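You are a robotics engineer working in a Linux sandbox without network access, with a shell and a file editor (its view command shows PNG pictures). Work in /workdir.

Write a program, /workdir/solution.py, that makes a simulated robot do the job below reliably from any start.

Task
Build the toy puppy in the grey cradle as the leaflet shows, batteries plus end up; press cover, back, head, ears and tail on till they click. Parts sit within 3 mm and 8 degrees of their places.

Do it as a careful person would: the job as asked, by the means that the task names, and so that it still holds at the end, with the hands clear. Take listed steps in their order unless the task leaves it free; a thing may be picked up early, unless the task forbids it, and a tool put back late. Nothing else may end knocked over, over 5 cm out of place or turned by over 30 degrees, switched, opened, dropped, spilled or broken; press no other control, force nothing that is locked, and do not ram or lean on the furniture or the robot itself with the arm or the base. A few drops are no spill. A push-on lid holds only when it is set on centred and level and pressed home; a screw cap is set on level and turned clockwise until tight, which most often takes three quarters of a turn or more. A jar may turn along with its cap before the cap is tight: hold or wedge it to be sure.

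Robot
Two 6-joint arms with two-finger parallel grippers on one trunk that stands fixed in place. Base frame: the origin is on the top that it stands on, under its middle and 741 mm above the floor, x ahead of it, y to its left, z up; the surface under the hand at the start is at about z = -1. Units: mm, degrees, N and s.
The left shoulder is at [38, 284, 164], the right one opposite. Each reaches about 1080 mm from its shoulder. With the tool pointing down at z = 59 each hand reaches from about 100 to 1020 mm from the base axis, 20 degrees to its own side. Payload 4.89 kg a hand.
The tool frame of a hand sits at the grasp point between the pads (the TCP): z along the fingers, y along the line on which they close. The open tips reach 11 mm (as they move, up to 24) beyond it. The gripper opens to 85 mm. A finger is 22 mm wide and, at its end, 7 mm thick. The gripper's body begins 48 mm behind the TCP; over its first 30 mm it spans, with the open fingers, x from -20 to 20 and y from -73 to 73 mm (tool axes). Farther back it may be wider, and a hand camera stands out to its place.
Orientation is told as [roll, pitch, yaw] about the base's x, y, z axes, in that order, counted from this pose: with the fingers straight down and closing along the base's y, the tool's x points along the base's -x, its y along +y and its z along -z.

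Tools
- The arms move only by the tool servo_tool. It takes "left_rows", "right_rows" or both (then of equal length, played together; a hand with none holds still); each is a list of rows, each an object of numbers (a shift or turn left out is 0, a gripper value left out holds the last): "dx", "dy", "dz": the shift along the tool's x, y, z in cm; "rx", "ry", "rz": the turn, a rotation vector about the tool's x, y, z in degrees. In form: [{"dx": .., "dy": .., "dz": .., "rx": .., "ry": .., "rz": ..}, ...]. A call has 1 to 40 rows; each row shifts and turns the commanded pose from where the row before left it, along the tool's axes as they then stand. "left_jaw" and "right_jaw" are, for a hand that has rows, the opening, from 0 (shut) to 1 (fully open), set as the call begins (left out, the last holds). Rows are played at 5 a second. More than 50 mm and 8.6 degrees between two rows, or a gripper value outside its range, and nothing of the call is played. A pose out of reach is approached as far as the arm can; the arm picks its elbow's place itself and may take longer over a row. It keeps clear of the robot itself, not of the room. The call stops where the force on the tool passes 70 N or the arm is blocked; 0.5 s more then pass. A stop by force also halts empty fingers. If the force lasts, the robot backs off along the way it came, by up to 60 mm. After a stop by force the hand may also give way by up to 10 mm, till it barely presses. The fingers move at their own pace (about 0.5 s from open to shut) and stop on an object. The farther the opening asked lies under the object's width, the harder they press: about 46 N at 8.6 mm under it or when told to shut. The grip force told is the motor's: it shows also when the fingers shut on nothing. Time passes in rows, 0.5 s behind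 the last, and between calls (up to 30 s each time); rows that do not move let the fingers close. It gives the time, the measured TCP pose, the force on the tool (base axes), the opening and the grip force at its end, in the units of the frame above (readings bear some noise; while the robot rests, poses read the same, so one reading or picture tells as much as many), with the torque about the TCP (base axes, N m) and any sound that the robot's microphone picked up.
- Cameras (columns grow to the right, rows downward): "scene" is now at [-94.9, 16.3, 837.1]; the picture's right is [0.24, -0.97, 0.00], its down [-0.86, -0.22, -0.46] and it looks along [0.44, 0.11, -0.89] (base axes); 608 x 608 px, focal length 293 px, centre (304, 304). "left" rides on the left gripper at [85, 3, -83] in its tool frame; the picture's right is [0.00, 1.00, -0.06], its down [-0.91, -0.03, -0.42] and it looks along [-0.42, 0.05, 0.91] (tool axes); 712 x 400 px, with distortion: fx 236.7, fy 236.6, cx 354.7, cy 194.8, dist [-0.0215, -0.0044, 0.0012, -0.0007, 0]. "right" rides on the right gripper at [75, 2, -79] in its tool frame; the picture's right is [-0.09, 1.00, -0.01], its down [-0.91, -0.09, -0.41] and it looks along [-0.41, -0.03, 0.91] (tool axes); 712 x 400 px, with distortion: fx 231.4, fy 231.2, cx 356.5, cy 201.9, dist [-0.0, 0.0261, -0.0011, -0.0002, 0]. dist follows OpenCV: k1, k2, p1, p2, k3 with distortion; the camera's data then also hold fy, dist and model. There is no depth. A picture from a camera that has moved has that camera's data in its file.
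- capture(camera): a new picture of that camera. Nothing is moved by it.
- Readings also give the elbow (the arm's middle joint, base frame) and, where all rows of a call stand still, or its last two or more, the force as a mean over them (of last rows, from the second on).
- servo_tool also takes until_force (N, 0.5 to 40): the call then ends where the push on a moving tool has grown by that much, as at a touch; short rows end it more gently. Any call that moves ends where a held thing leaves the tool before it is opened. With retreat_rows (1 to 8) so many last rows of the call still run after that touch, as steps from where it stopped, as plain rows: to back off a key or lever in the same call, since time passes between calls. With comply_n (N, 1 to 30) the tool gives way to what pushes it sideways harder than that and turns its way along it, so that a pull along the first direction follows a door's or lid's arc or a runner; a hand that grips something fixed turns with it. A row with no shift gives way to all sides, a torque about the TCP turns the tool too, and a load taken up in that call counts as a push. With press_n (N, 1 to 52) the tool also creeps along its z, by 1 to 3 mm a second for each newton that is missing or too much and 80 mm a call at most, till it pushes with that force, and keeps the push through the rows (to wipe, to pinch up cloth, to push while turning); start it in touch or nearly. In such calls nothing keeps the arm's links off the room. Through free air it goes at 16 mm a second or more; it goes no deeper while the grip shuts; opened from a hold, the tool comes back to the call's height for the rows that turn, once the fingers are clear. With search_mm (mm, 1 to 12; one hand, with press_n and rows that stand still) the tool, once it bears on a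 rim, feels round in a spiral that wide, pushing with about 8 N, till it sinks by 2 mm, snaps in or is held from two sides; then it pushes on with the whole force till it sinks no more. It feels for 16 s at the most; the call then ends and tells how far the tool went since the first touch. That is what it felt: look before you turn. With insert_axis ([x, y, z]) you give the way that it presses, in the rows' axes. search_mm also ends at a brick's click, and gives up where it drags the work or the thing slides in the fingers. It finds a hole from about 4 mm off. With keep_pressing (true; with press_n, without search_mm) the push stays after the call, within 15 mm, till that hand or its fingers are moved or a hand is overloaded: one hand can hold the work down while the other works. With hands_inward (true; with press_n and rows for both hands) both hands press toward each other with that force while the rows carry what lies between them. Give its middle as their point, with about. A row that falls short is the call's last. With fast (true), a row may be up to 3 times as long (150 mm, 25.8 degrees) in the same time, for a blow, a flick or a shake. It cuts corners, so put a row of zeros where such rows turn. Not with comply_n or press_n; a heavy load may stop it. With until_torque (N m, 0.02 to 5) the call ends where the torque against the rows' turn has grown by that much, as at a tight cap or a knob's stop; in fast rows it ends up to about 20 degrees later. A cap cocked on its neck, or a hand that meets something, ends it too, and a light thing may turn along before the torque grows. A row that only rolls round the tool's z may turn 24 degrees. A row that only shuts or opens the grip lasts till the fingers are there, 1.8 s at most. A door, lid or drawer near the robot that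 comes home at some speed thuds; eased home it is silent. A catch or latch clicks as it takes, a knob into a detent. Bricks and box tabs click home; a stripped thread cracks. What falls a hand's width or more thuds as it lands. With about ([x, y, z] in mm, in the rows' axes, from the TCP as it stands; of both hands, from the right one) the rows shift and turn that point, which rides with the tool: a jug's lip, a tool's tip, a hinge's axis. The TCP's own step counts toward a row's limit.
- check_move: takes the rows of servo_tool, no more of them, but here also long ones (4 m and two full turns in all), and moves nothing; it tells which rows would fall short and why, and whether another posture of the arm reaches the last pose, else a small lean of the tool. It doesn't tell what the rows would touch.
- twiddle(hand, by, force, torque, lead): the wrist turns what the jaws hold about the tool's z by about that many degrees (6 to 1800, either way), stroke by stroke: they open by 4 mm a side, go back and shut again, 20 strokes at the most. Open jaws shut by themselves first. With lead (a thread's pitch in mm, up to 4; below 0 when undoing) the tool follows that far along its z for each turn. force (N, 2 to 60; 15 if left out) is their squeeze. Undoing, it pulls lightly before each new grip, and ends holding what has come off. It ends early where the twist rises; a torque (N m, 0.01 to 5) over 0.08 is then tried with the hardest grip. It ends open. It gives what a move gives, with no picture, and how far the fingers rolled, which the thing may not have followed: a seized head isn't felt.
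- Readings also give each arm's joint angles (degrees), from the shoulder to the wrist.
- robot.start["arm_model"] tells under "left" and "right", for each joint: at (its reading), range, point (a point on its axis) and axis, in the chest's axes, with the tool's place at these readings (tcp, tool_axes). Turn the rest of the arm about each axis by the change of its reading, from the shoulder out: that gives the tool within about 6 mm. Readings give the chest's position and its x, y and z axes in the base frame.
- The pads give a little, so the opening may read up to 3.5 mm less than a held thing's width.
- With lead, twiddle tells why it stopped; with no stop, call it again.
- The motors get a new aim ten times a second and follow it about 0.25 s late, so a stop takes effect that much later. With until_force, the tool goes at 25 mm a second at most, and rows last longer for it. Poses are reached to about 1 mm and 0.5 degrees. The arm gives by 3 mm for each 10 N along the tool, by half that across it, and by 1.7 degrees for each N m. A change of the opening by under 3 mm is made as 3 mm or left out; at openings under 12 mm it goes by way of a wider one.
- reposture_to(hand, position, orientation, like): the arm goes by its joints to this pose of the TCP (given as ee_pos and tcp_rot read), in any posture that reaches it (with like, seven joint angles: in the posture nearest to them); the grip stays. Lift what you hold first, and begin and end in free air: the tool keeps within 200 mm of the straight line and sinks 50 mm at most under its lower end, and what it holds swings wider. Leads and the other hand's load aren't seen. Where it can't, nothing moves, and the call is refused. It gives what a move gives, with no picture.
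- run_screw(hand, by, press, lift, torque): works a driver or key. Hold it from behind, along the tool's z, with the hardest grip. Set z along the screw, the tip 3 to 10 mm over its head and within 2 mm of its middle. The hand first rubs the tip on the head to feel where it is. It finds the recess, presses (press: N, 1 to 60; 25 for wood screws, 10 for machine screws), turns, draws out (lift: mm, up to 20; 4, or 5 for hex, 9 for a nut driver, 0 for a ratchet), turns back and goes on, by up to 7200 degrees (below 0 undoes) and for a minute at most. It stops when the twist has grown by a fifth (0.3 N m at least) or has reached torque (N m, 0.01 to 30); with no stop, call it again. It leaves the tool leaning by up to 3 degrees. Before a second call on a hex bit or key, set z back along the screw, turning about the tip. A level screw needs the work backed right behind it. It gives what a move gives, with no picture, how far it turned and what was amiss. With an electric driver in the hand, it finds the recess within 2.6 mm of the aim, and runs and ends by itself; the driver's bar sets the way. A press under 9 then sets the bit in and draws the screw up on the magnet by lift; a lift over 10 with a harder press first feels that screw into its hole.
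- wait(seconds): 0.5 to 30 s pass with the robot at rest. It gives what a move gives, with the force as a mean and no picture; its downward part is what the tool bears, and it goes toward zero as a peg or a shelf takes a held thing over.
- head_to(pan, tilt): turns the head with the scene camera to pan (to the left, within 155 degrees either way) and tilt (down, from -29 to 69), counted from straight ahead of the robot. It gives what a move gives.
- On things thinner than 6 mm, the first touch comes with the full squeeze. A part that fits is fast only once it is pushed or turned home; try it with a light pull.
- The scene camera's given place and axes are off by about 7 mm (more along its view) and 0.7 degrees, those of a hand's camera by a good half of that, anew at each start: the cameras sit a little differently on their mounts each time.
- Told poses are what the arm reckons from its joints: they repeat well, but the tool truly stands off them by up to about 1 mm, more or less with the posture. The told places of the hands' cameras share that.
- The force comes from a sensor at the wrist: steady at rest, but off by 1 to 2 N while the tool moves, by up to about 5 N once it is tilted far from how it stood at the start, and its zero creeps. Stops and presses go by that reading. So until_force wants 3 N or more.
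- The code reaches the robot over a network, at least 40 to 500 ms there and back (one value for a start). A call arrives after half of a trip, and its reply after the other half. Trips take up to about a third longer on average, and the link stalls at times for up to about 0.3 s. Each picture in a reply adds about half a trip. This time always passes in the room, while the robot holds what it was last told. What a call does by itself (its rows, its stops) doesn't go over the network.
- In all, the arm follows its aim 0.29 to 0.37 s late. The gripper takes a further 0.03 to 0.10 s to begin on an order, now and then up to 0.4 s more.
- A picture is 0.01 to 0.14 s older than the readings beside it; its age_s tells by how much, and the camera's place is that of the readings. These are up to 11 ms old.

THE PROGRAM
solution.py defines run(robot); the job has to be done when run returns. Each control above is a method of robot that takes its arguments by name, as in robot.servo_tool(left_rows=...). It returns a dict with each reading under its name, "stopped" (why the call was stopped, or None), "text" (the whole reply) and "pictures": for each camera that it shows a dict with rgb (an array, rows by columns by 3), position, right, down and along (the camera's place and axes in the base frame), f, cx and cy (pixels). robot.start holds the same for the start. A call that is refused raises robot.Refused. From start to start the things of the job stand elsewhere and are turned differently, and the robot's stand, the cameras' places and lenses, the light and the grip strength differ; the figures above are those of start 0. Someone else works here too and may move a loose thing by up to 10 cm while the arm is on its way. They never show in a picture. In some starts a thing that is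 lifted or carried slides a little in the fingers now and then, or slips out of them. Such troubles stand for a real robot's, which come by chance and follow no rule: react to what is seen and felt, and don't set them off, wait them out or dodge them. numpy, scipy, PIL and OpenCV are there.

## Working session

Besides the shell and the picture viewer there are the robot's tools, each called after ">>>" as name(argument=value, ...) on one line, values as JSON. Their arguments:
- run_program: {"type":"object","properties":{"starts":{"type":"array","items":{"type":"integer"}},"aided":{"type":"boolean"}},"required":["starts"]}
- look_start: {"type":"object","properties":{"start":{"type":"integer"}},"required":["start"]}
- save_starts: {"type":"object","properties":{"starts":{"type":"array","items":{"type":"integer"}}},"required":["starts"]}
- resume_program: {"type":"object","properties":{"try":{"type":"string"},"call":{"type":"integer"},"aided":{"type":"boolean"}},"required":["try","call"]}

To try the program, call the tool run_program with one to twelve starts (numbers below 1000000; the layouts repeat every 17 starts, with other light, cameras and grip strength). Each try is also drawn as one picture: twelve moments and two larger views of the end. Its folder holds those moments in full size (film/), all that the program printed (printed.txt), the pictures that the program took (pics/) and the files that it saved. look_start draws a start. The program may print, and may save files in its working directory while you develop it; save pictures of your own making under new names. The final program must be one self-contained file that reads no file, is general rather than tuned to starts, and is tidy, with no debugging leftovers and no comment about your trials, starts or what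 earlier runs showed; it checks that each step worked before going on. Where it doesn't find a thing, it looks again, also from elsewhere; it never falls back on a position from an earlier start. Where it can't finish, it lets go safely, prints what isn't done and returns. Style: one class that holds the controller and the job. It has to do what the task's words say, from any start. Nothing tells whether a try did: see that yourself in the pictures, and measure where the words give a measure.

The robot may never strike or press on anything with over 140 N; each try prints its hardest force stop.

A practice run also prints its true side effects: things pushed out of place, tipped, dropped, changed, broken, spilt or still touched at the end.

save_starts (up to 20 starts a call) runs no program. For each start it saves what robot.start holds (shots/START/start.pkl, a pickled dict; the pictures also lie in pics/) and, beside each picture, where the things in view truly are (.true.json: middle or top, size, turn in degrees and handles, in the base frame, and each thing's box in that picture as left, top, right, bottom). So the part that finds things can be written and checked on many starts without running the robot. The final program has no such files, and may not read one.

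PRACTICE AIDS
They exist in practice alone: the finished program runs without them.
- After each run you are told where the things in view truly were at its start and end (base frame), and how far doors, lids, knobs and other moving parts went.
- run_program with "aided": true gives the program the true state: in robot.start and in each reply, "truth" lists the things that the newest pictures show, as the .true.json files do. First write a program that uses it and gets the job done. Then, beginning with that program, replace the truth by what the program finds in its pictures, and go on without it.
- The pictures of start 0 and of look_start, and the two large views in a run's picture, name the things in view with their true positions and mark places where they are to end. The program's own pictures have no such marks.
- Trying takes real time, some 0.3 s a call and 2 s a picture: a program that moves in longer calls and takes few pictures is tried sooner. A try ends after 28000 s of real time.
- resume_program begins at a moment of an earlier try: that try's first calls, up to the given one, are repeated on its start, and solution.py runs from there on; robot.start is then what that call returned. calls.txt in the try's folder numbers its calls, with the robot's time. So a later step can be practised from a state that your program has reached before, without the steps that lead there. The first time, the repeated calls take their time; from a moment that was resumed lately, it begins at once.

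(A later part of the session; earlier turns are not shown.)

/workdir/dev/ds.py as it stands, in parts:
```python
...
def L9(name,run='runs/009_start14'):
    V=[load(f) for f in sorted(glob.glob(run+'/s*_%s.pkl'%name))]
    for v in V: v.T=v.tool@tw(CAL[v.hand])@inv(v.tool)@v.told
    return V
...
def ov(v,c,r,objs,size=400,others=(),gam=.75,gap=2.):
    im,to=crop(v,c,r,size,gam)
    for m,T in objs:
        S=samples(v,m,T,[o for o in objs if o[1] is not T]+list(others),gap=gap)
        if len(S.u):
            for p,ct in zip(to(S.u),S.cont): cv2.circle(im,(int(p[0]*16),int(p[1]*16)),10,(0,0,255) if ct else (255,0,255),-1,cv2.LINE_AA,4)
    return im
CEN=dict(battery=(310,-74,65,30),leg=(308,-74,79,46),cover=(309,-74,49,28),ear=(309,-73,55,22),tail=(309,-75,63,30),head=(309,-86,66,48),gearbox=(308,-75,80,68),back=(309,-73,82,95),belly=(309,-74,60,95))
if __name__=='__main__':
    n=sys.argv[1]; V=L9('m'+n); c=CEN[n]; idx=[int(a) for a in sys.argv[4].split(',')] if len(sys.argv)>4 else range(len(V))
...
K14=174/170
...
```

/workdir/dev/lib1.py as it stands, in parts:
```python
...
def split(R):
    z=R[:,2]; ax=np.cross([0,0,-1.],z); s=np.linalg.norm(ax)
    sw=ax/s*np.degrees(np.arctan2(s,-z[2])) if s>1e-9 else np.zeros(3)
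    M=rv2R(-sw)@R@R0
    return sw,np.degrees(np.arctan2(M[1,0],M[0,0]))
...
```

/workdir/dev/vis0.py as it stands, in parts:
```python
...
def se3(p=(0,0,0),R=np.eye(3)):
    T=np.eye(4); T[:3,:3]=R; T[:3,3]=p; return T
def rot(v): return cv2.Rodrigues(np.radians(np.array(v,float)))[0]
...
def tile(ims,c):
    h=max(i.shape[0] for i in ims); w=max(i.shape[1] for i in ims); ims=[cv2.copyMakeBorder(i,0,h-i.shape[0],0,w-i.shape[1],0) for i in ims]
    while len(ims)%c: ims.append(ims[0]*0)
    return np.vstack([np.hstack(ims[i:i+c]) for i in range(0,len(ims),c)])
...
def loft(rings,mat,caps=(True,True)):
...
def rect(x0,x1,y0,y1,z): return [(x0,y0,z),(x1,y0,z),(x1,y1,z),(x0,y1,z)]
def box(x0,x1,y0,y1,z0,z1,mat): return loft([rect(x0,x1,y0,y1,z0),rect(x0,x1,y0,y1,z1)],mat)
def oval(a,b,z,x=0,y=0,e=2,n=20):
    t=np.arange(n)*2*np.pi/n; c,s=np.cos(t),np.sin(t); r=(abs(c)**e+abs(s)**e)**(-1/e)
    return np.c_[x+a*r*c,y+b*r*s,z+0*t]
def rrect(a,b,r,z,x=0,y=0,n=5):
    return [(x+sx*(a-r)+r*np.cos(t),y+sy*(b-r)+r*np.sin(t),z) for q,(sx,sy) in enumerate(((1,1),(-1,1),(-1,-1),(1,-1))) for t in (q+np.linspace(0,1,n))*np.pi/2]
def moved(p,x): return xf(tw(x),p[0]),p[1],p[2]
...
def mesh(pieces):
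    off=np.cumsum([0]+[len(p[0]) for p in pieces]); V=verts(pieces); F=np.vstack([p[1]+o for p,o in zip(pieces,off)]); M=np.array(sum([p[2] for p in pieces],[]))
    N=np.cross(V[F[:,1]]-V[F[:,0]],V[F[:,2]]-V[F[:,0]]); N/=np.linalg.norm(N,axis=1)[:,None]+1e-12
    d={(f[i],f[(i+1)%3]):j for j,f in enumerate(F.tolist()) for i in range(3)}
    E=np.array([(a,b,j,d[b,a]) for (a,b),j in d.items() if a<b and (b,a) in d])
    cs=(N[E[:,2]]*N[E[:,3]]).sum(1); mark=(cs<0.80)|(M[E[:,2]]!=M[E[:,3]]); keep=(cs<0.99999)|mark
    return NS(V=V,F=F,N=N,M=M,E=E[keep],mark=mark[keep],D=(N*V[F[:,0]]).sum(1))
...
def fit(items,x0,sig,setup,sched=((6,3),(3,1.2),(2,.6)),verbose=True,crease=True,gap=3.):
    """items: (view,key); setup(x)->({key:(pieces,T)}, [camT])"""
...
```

View /workdir/v/a.png

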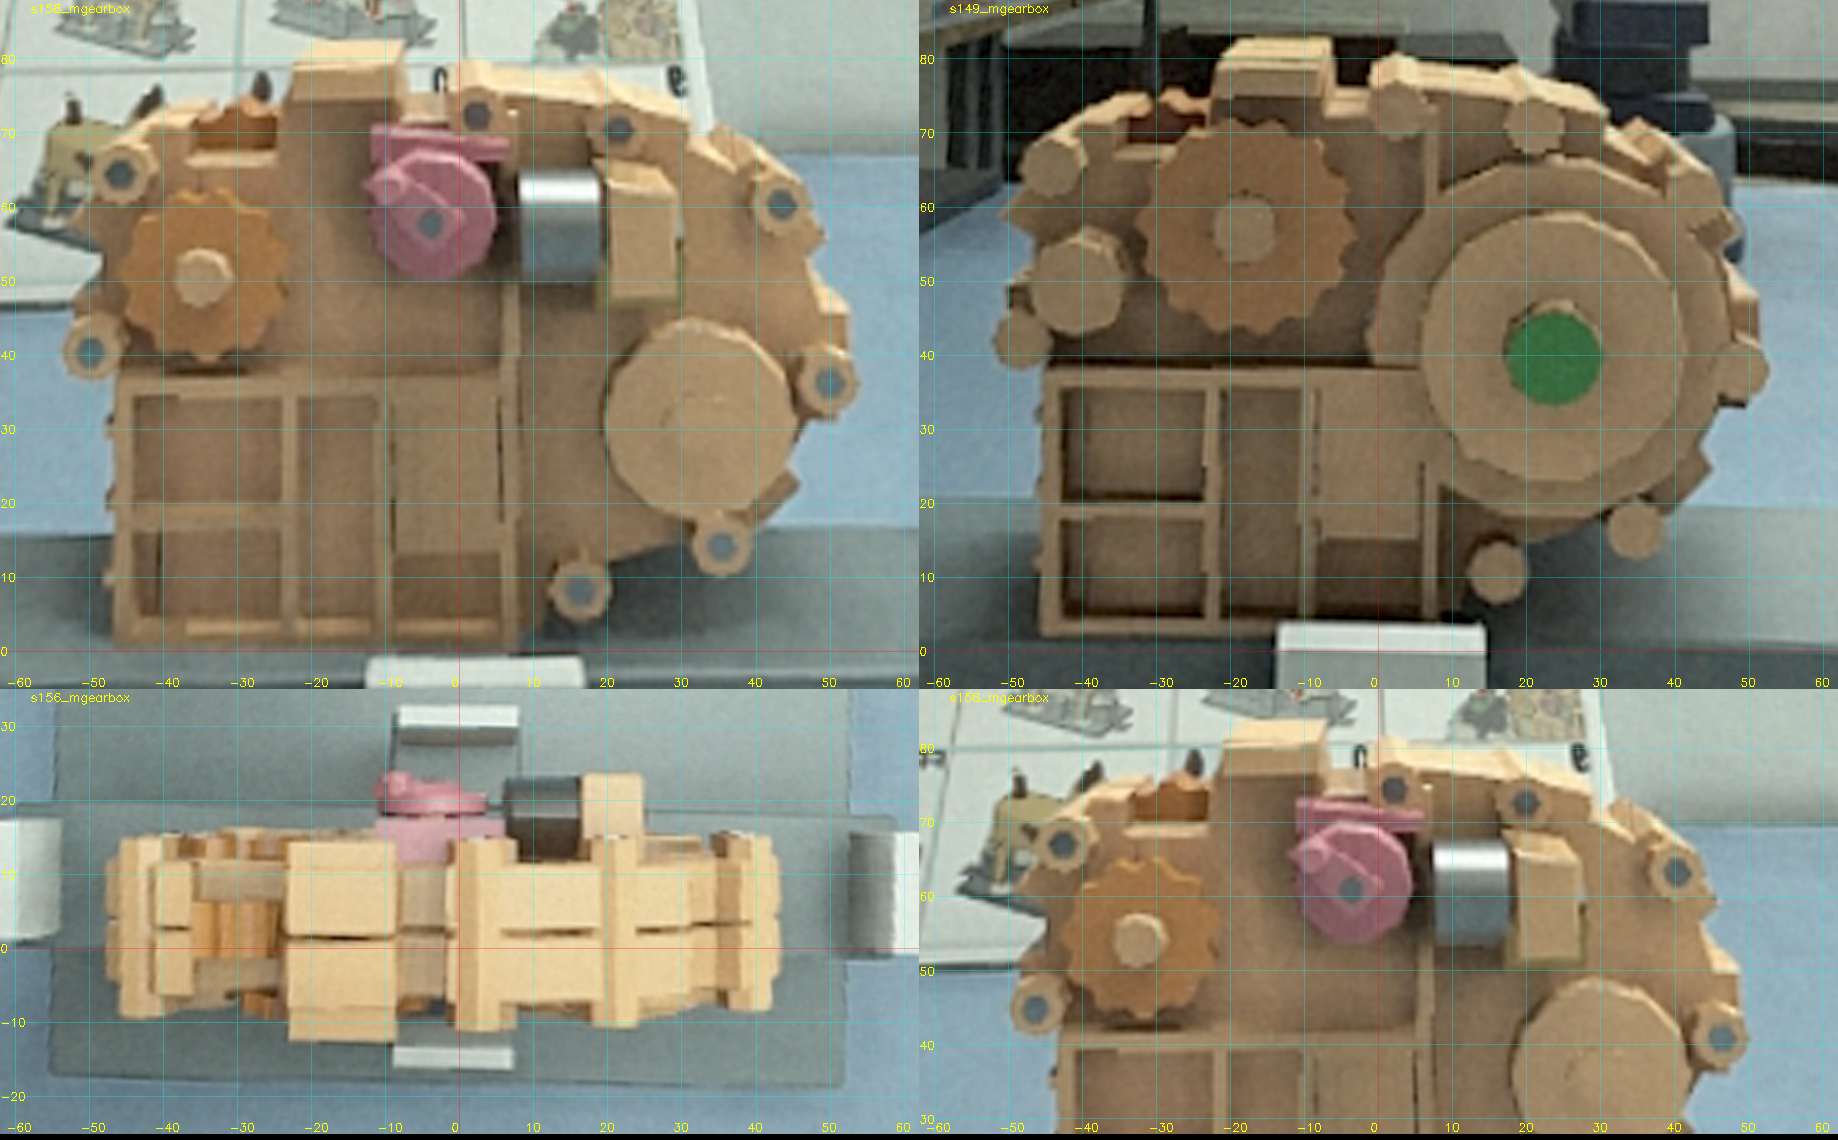

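View /workdir/v/b.png

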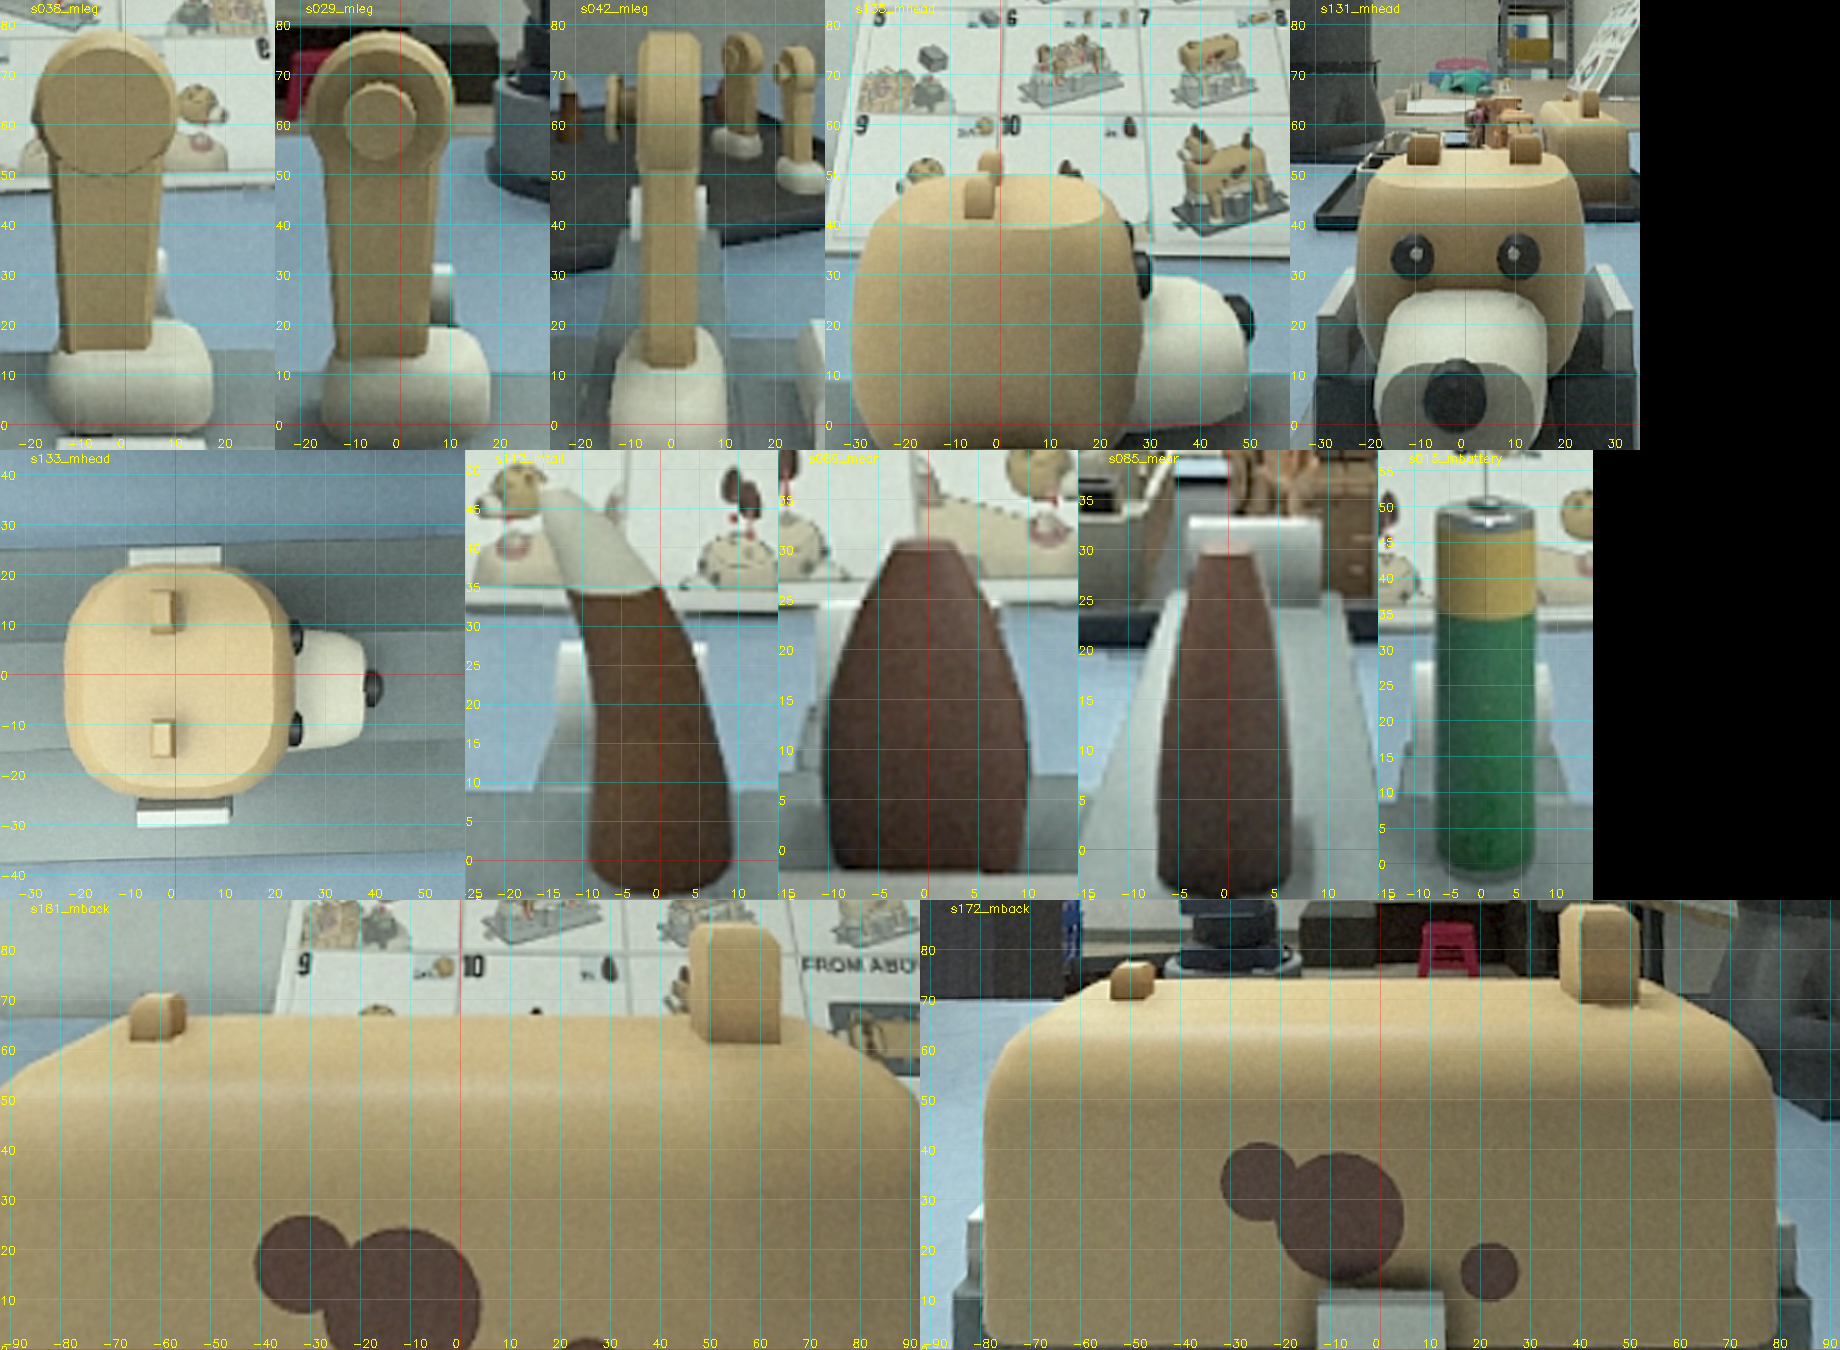

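```bash
cd /workdir && cat > dev/shp.py <<'E'
import sys; sys.path.insert(0,'dev')
from ds import *
import re
def sideways(p): return moved(p,[0,0,0,90,0,0])
def disc(x,z,r,y0,y1,mat,n=16): return sideways(loft([oval(r,r,-y,x,z,n=n) for y in (y1,y0)],mat))
def slab(poly,y0,y1,mat): return sideways(loft([[(x,z,-y) for x,z in poly] for y in (y1,y0)],mat))
def peg(x,y,a,b,z0,z1,c,d,mat): return loft([rect(x-a+e,x+a-e,y-b+e,y+b-e,z) for e,z in ((0,z0),(0,z1-d),(c,z1))],mat)
def guide(x0,x1,w,z0,z1,c,d,mat): return loft([rect(x0,x1,-w,w,z0),rect(x0,x1,-w,w,z1-d),rect(x0+c,x1,-w,w,z1)],mat)
def ball(x,y,z,r,mat): return loft([oval(r*np.cos(t),r*np.cos(t),z+r*np.sin(t),x,y,n=12) for t in np.linspace(-1.3,1.3,6)],mat)
def turned(p,a): return moved(p,[0,0,0,0,0,a])
def rim(a,b,r,z,nx,nw,nz,c,d):
    cut=[(s*nx+dx,zz) for s in (1,-1) for dx,zz in ((nw+c,z),(nw,z-d),(nw-.01,nz),(.01-nw,nz),(-nw,z-d),(-nw-c,z))]
    o=rrect(a,b,r,z); half=o[:5]+[(x,b,zz) for x,zz in cut]+o[5:10]
    return np.array(half+[(-x,-y,zz) for x,y,zz in half])
SRC={}
SRC['belly']='''
a,b,r,t=@85,@29,@14,@2.5
notch=(@30.5,@52.5,@4.2,@17.5,@3,@4)
o,i=rim(a,b,r,*notch),rim(a-t,b-t,r-t,*notch)
fl=@3; pr,p1,p2,pt=@5.5,@36,@2.8,@41.5; bz=@35; hx,hy,hr=@-64.5,@9,@8; tx,tw_,tz,t0,t1=@25.5,@6,@37,@24,@26; by=@19; ew=@8;e0,e1=@80,@82
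out=[loft([o*[1,1,0],o,i,i*[1,1,0]+[0,0,fl]],'w'),box(@-76,@-53,-by,by,fl,bz,'k')]
out+=[loft([oval(r,r,z,x,n=16) for r,z in ((pr,fl),(pr,p1),(p2,pt))],'w') for x in (@-17,@17)]
out+=[loft([oval(hr,hr,bz+z,hx,y) for z in (0,.05)],'h') for y in (hy,-hy)]
out+=[turned(p,q) for q in (0,180) for p in (box(tx-tw_,tx+tw_,t0,t1,fl,tz,'w'),box(-tx-tw_,-tx+tw_,t0,t1,fl,tz,'w'),box(e0,e1,-ew,ew,fl,tz,'w'))]
'''
SRC['back']='''
a,b,r,h=@85,@29,@14,@64
out=[loft([rrect(a-e,b-e,max(r-e*.5,2),z) for e,z in ((0,0),(0,@50),(@1.2,55.5),(@4.2,60),(@8.5,63),(@14,h))],'t')]
out+=[peg(@55,0,@7,@7,h,@84,@2.5,@3,'t'),peg(@-61,0,@4,@4,h,@70.5,@1.5,@2,'t')]
spots=((@-8,@26.5,@13),(@-24,@33.5,@8),(@22,@15.5,@6))
out+=[disc(x,z,r,-b-.1-.01*r,b+.1+.01*r,'b',24) for x,z,r in spots]
'''
SRC['leg']='''
r,t,c,hz=@13.8,@6,@1.5,@64.5; st=@5.5; sc=@1.5
out=[sideways(loft([oval(q,q,y,0,hz,n=24) for q,y in ((r-c,-t),(r,c-t),(r,t-c),(r-c,t))],'t'))]
out+=[loft([rrect(a,st,sc,z,n=2) for a,z in ((@10.5,16),(@11.5,60))],'t')]
py=@-10
out+=[disc(0,hz,@3.6,py,-t,'t',12),disc(0,hz,@6.5,@-12,py,'t')]
px=@5.5
out+=[loft([oval(a,b,z,px,e=3,n=24) for a,b,z in ((@16.5,@10.5,0),(@18,@12,3),(@18,@12,10),(@16,@10,15),(@12,@7,@18))],'w')]
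'''
SRC['head']='''
h=@45; e=@3
out=[loft([oval(a,b,z,e=e,n=28) for a,b,z in ((@21,@20,0),(@25.5,@24.5,7),(@27.5,@26.5,15),(@28,@27,23),(@27,@26,31),(@24.5,@23.5,39),(@21.5,@20.5,h))],'t')]
ex,ey,ea,eb,ez,ec,ed=@-3,@13,@2.5,@4.5,@52,@1,@2
out+=[peg(ex,y,ea,eb,h,ez,ec,ed,'t') for y in (ey,-ey)]
out+=[moved(loft([oval(a,b,x,0,z,e=3) for a,b,z,x in ((@15,@12,@17,24),(@14,@11.5,@16,38),(@11.5,@8.5,@15,@46))],'w'),[0,0,0,69.282,69.282,69.282])]
ix,iy,iz,ir=@25,@10.5,@33,@4.5
out+=[ball(@45.5,0,@21,@4.7,'k')]+[ball(ix,y,iz,ir,'k') for y in (iy,-iy)]
'''
SRC['tail']='''
out=[loft([oval(r,r,z,x) for r,x,z in ((@9.2,0,0),(@8.5,@0,12),(@7.2,@-1.5,25),(@5.8,@-6,@35),(@3.8,@-11,43),(@1.8,@-14,@47))],list('bbbww'))]
'''
SRC['ear']='''
e=@3
out=[loft([oval(a,b,z,e=e,n=24) for a,b,z in ((@6.8,@9.5,0),(@6.8,@10.2,8),(@5.8,@9.5,16),(@4.2,@6.5,24),(@2.5,@3,@30))],'b')]
'''
SRC['battery']='''
r=@7; h=@49; q=@2.6
out=[loft([oval(r,r,z) for z in (0,@36,@47.5,h)],list('gym')),loft([oval(q,q,z,n=12) for z in (h,@50.5)],'m')]
'''
SRC['cover']='''
a,b,r=@11.5,@20.2,@3
out=[loft([rrect(a,b,r,z) for z in (0,@20)],'c')]
'''
SRC['gearbox']='''
by,br=@13,@4; ty=@10; fy=@12.5
out=[disc(x,z,br,-by,by,'o',8) for x,z in ((@-49.5,@41),(@-45,@65),(@2.5,@72.7),(@21.5,@71),(@43,@61),(@49.5,@37),(@35.3,@15),(@16.3,@9))]
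out+=[slab([(@7,@9),(@38,@16),(@45,@23),(@52,@44),(@48,@57),(@39,@67),(@29,@73),(@0,@77),(@-8,@72),(@-36,@70),(@-42,@69),(@-51,@58),(@-48,@38),(7,38)],-ty,ty,'o')]
out+=[box(@-46.3,@8,-fy,fy,0,@38,'o'),box(@-22.5,@-7.5,@-14,@13,@72,@78.5,'o')]
wx,wz=@23.3,@41
out+=[disc(wx,wz,@24.5,@-12,0,'o',20),disc(wx,wz,@18,@-14,0,'o',20),disc(wx,wz,@6.4,@-16,0,'g'),disc(@-17.7,@57,@14,@-12.5,0,'o'),disc(@-40.5,@49.5,@6.4,@-14,0,'o',12)]
out+=[disc(@32.6,@31,@13,0,@13,'o'),disc(@-34.6,@50.8,@11,0,@13,'o'),disc(@-3.4,@60.5,@8,10,@22,'p',12),box(@-12,@6,10,@17,@67,@71,'p'),box(@19,@27.5,10,@24,@51,@66.5,'o'),box(@7.5,@18,10,@23,@52,@66,'m')]
'''
POSE=dict(belly=(309.4,-73.9,94.7),back=(309.3,-73.5,-86),leg=(306,-78,95),head=(307.5,-74.5,-87),tail=(309.3,-78.5,-85),ear=(309,-73,4),battery=(310,-74,0),cover=(309,-74,5),gearbox=(311,-74.5,95.6))
def compile_(src):
    vals=[]
    def f(m): vals.append(float(m.group(1))); return 'p_[%d]'%(len(vals)-1)
    code=compile(re.sub(r'@(-?[\d.]+)',f,src),'m','exec')
    def build(p):
        g=dict(globals(),p_=p); exec(code,g); return g['out']
    return build,np.array(vals)
def subst(src,p,mark=''):
    it=iter(p); return re.sub(r'@(-?[\d.]+)',lambda m:mark+'%g'%round(next(it),1),src)
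if __name__=='__main__':
    ims=[]
    for n in sys.argv[1].split(','):
        V=L9('m'+n); build,p0=compile_(SRC[n]); x,y,yaw=POSE[n]; nv=len(V); N=len(p0)
        for v in V: v.T0=v.T
        last=[None,None]
        def setup(q):
            for i,v in enumerate(V): v.T=se3(q[6+N+3*i:9+N+3*i])@v.T0
            if last[0] is None or (last[0]!=q[6:6+N]).any(): last[:]=q[6:6+N].copy(),build(q[6:6+N])
            return {'o':(last[1],se3((x+q[0],y+q[1],38.6+q[2]),rot([q[3],q[4],0])@rot([0,0,yaw+q[5]])*K14))}
        q=np.r_[np.zeros(6),p0,np.zeros(3*nv)]; items=[(v,'o',[]) for v in V]
        q,sd,SS=fit(items,q,np.r_[3,3,.2,0,0,3,np.zeros(N),np.zeros(3*nv)],setup,((8,4),(5,2)),verbose=False)
        q,sd,SS=fit(items,q,np.r_[3,3,.2,.1,.1,3,np.ones(N)*.7,np.ones(3*nv)*.1],setup,((5,2),(4,1.5),(3,1),(2,.6),(2,.6)),gap=2)
        print(n,q[:6],'view sd',q[6+N:].std()); print(subst(SRC[n],q[6:6+N])); open('dev/fit_%s.txt'%n,'w').write(subst(SRC[n],q[6:6+N],'@'))
        p,T=setup(q)['o']; m=mesh(p); c=CEN[n]
        ims+=[ov(V[i],c[:3],c[3],[(m,T)],int(sys.argv[2])) for i in eval(sys.argv[4])]
    cv2.imwrite(sys.argv[5] if len(sys.argv)>5 else 'v/a.png',tile(ims,int(sys.argv[3])))
E
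export OMP_NUM_THREADS=1; (python3 dev/shp.py belly,gearbox 640 3 "(0,8,10)" > /tmp/o1 2>&1 &) ; python3 dev/shp.py leg,head,tail,ear,battery,cover,back 320 6 "(1,8,11)" v/b.png; sleep 5; cat /tmp/o1
```

```text
L 5 n 6790 w 0.72 rms 0.48
L 4 n 7207 w 0.70 rms 0.40
L 3 n 7001 w 0.64 rms 0.33
L 2 n 7170 w 0.54 rms 0.25
L 2 n 7014 w 0.54 rms 0.25
leg [ 1.73  0.11 -1.18 -0.03  0.01 -0.24] view sd 0.05379774754587959

r,t,c,hz=14.9,6,2,63.7; st=5.4; sc=2
out=[sideways(loft([oval(q,q,y,0,hz,n=24) for q,y in ((r-c,-t),(r,c-t),(r,t-c),(r-c,t))],'t'))]
out+=[loft([rrect(a,st,sc,z,n=2) for a,z in ((9.3,16),(12.3,60))],'t')]
py=-10.3
out+=[disc(0,hz,4,py,-t,'t',12),disc(0,hz,6.7,-12.3,py,'t')]
px=4.9
out+=[loft([oval(a,b,z,px,e=3,n=24) for a,b,z in ((15.1,8.8,0),(17.1,11.4,3),(17,11.2,10),(14.6,9,15),(12.4,7,17))],'w')]

L 5 n 7945 w 0.75 rms 0.51
L 4 n 8170 w 0.75 rms 0.44
L 3 n 8179 w 0.66 rms 0.37
L 2 n 8191 w 0.52 rms 0.28
L 2 n 8176 w 0.53 rms 0.28
head [ 1.23 -0.15  0.83  0.03 -0.02 -0.03] view sd 0.08463204873860126

h=44.9; e=3
out=[loft([oval(a,b,z,e=e,n=28) for a,b,z in ((19.2,19.2,0),(25.2,24.5,7),(27.3,26.5,15),(27.3,27.1,23),(27,26.8,31),(24.8,25.8,39),(20.3,23.1,h))],'t')]
ex,ey,ea,eb,ez,ec,ed=-3,13,2.5,4,51.8,1,1.7
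out+=[peg(ex,y,ea,eb,h,ez,ec,ed,'t') for y in (ey,-ey)]
out+=[moved(loft([oval(a,b,x,0,z,e=3) for a,b,z,x in ((16.3,12,14.8,24),(14.8,11.4,14.8,38),(12.5,9.2,14.9,45))],'w'),[0,0,0,69.282,69.282,69.282])]
ix,iy,iz,ir=24.3,10.4,32.6,4.9
out+=[ball(46.3,0,19.8,5,'k')]+[ball(ix,y,iz,ir,'k') for y in (iy,-iy)]

L 5 n 2285 w 0.89 rms 0.34
L 4 n 2323 w 0.86 rms 0.32
L 3 n 2322 w 0.79 rms 0.28
L 2 n 2320 w 0.67 rms 0.23
L 2 n 2322 w 0.67 rms 0.23
tail [ 0.52 -0.06  0.69 -0.02 -0.01  0.1 ] view sd 0.05868448322678896

out=[loft([oval(r,r,z,x) for r,x,z in ((9.4,0,0),(8.4,-0.3,12),(6.8,-2.4,25),(6.2,-6.5,34.9),(4.2,-11.2,43),(2,-14,47))],list('bbbww'))]

L 5 n 1762 w 0.85 rms 0.38
L 4 n 1771 w 0.82 rms 0.34
L 3 n 1762 w 0.75 rms 0.29
L 2 n 1752 w 0.62 rms 0.24
L 2 n 1761 w 0.62 rms 0.24
ear [-0.22 -0.39  0.64  0.   -0.06  0.46] view sd 0.051763451926938785

e=3.2
out=[loft([oval(a,b,z,e=e,n=24) for a,b,z in ((6.5,9.3,0),(6.5,10.4,8),(5.7,9.6,16),(4.3,6.4,24),(2.5,2.9,30))],'b')]

L 5 n 3220 w 0.78 rms 0.53
L 4 n 3203 w 0.73 rms 0.47
L 3 n 3211 w 0.64 rms 0.39
L 2 n 3227 w 0.50 rms 0.29
L 2 n 3237 w 0.50 rms 0.29
battery [ 0.57 -0.03  0.78 -0.06 -0.08 -2.47] view sd 0.06698183752395567

r=7.1; h=48.3; q=2.6
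out=[loft([oval(r,r,z) for z in (0,35.3,46.7,h)],list('gym')),loft([oval(q,q,z,n=12) for z in (h,50)],'m')]

L 5 n 3548 w 0.78 rms 0.40
L 4 n 3487 w 0.76 rms 0.35
L 3 n 3488 w 0.70 rms 0.28
L 2 n 3487 w 0.61 rms 0.22
L 2 n 3488 w 0.61 rms 0.22
cover [ 0.22  0.29  0.62 -0.06 -0.02 -0.32] view sd 0.061192410412760995

a,b,r=11.5,20,3.4
out=[loft([rrect(a,b,r,z) for z in (0,19)],'c')]

L 5 n 10253 w 0.80 rms 0.44
L 4 n 9694 w 0.82 rms 0.34
L 3 n 9705 w 0.76 rms 0.29
L 2 n 9706 w 0.63 rms 0.24
L 2 n 9728 w 0.64 rms 0.24
back [-0.05 -0.01 -0.06 -0.03 -0.02  0.18] view sd 0.10928928568892007

a,b,r,h=84.7,28.7,11,62.7
out=[loft([rrect(a-e,b-e,max(r-e*.5,2),z) for e,z in ((0,0),(0,47.7),(2.4,55.5),(5.6,60),(12.3,63),(14,h))],'t')]
out+=[peg(55,0,7,7,h,84.7,2,2.9,'t'),peg(-59.9,0,4,4,h,70.7,1.2,1.8,'t')]
spots=((-8,26.5,13),(-24,33.4,8),(22,15.4,6))
out+=[disc(x,z,r,-b-.1-.01*r,b+.1+.01*r,'b',24) for x,z,r in spots]

L 5 n 27792 w 0.70 rms 0.55
L 4 n 27545 w 0.72 rms 0.40
L 3 n 27444 w 0.69 rms 0.30
L 2 n 27439 w 0.59 rms 0.23
L 2 n 27458 w 0.59 rms 0.23
belly [-0.09  0.25  1.55 -0.07  0.02  0.45] view sd 0.09067909731779084

a,b,r,t=84.9,29,12.3,3.1
notch=(29.1,51.9,4.4,16.6,2.4,4.1)
o,i=rim(a,b,r,*notch),rim(a-t,b-t,r-t,*notch)
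fl=3.2; pr,p1,p2,pt=4.5,35.7,3.1,40.3; bz=36.9; hx,hy,hr=-62.8,8.6,7.7; tx,tw_,tz,t0,t1=25,6,35.1,23.2,25.6; by=18.8; ew=8;e0,e1=79.1,81.5
out=[loft([o*[1,1,0],o,i,i*[1,1,0]+[0,0,fl]],'w'),box(-73.8,-52,-by,by,fl,bz,'k')]
out+=[loft([oval(r,r,z,x,n=16) for r,z in ((pr,fl),(pr,p1),(p2,pt))],'w') for x in (-16.5,16.6)]
out+=[loft([oval(hr,hr,bz+z,hx,y) for z in (0,.05)],'h') for y in (hy,-hy)]
out+=[turned(p,q) for q in (0,180) for p in (box(tx-tw_,tx+tw_,t0,t1,fl,tz,'w'),box(-tx-tw_,-tx+tw_,t0,t1,fl,tz,'w'),box(e0,e1,-ew,ew,fl,tz,'w'))]

L 5 n 21069 w 0.68 rms 0.62
L 4 n 21567 w 0.64 rms 0.51
L 3 n 21558 w 0.57 rms 0.40
L 2 n 21574 w 0.45 rms 0.29
L 2 n 21363 w 0.45 rms 0.29
gearbox [ 0.27 -0.36 -0.3  -0.03 -0.18  0.08] view sd 0.08281072527166139

by,br=12.8,4.2; ty=9.5; fy=13.1
out=[disc(x,z,br,-by,by,'o',8) for x,z in ((-49.4,40.9),(-45.4,64.9),(2.5,72.9),(21.5,70.9),(43.5,60.9),(49.9,37),(35.5,14.9),(16.5,9))]
out+=[slab([(7.2,8.2),(38.3,15.1),(45.1,23.3),(51.3,44.2),(49.7,57.9),(38.1,65.7),(29,72.9),(-1.5,76),(-7.9,71.8),(-35.9,69.7),(-42.4,70.8),(-50.7,59.6),(-47.5,37.2),(7,38)],-ty,ty,'o')]
out+=[box(-46.4,8,-fy,fy,0,37.3,'o'),box(-22.5,-8.4,-13.4,12.6,71.1,79.8,'o')]
wx,wz=23.6,41
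out+=[disc(wx,wz,25.3,-11.9,0,'o',20),disc(wx,wz,18.3,-14.8,0,'o',20),disc(wx,wz,6.4,-17.7,0,'g'),disc(-18.4,57.1,14.8,-12.9,0,'o'),disc(-41.5,49.2,6.9,-14.2,0,'o',12)]
out+=[disc(32.6,31,12.8,0,12.4,'o'),disc(-34.5,51,11.3,0,12.6,'o'),disc(-3.5,61.6,8,10,22.3,'p',12),box(-11.5,6.6,10,15.5,67.4,70.4,'p'),box(18.9,27.5,10,22.1,51.9,65,'o'),box(7.9,18.5,10,21.7,51.6,66.4,'m')]
```

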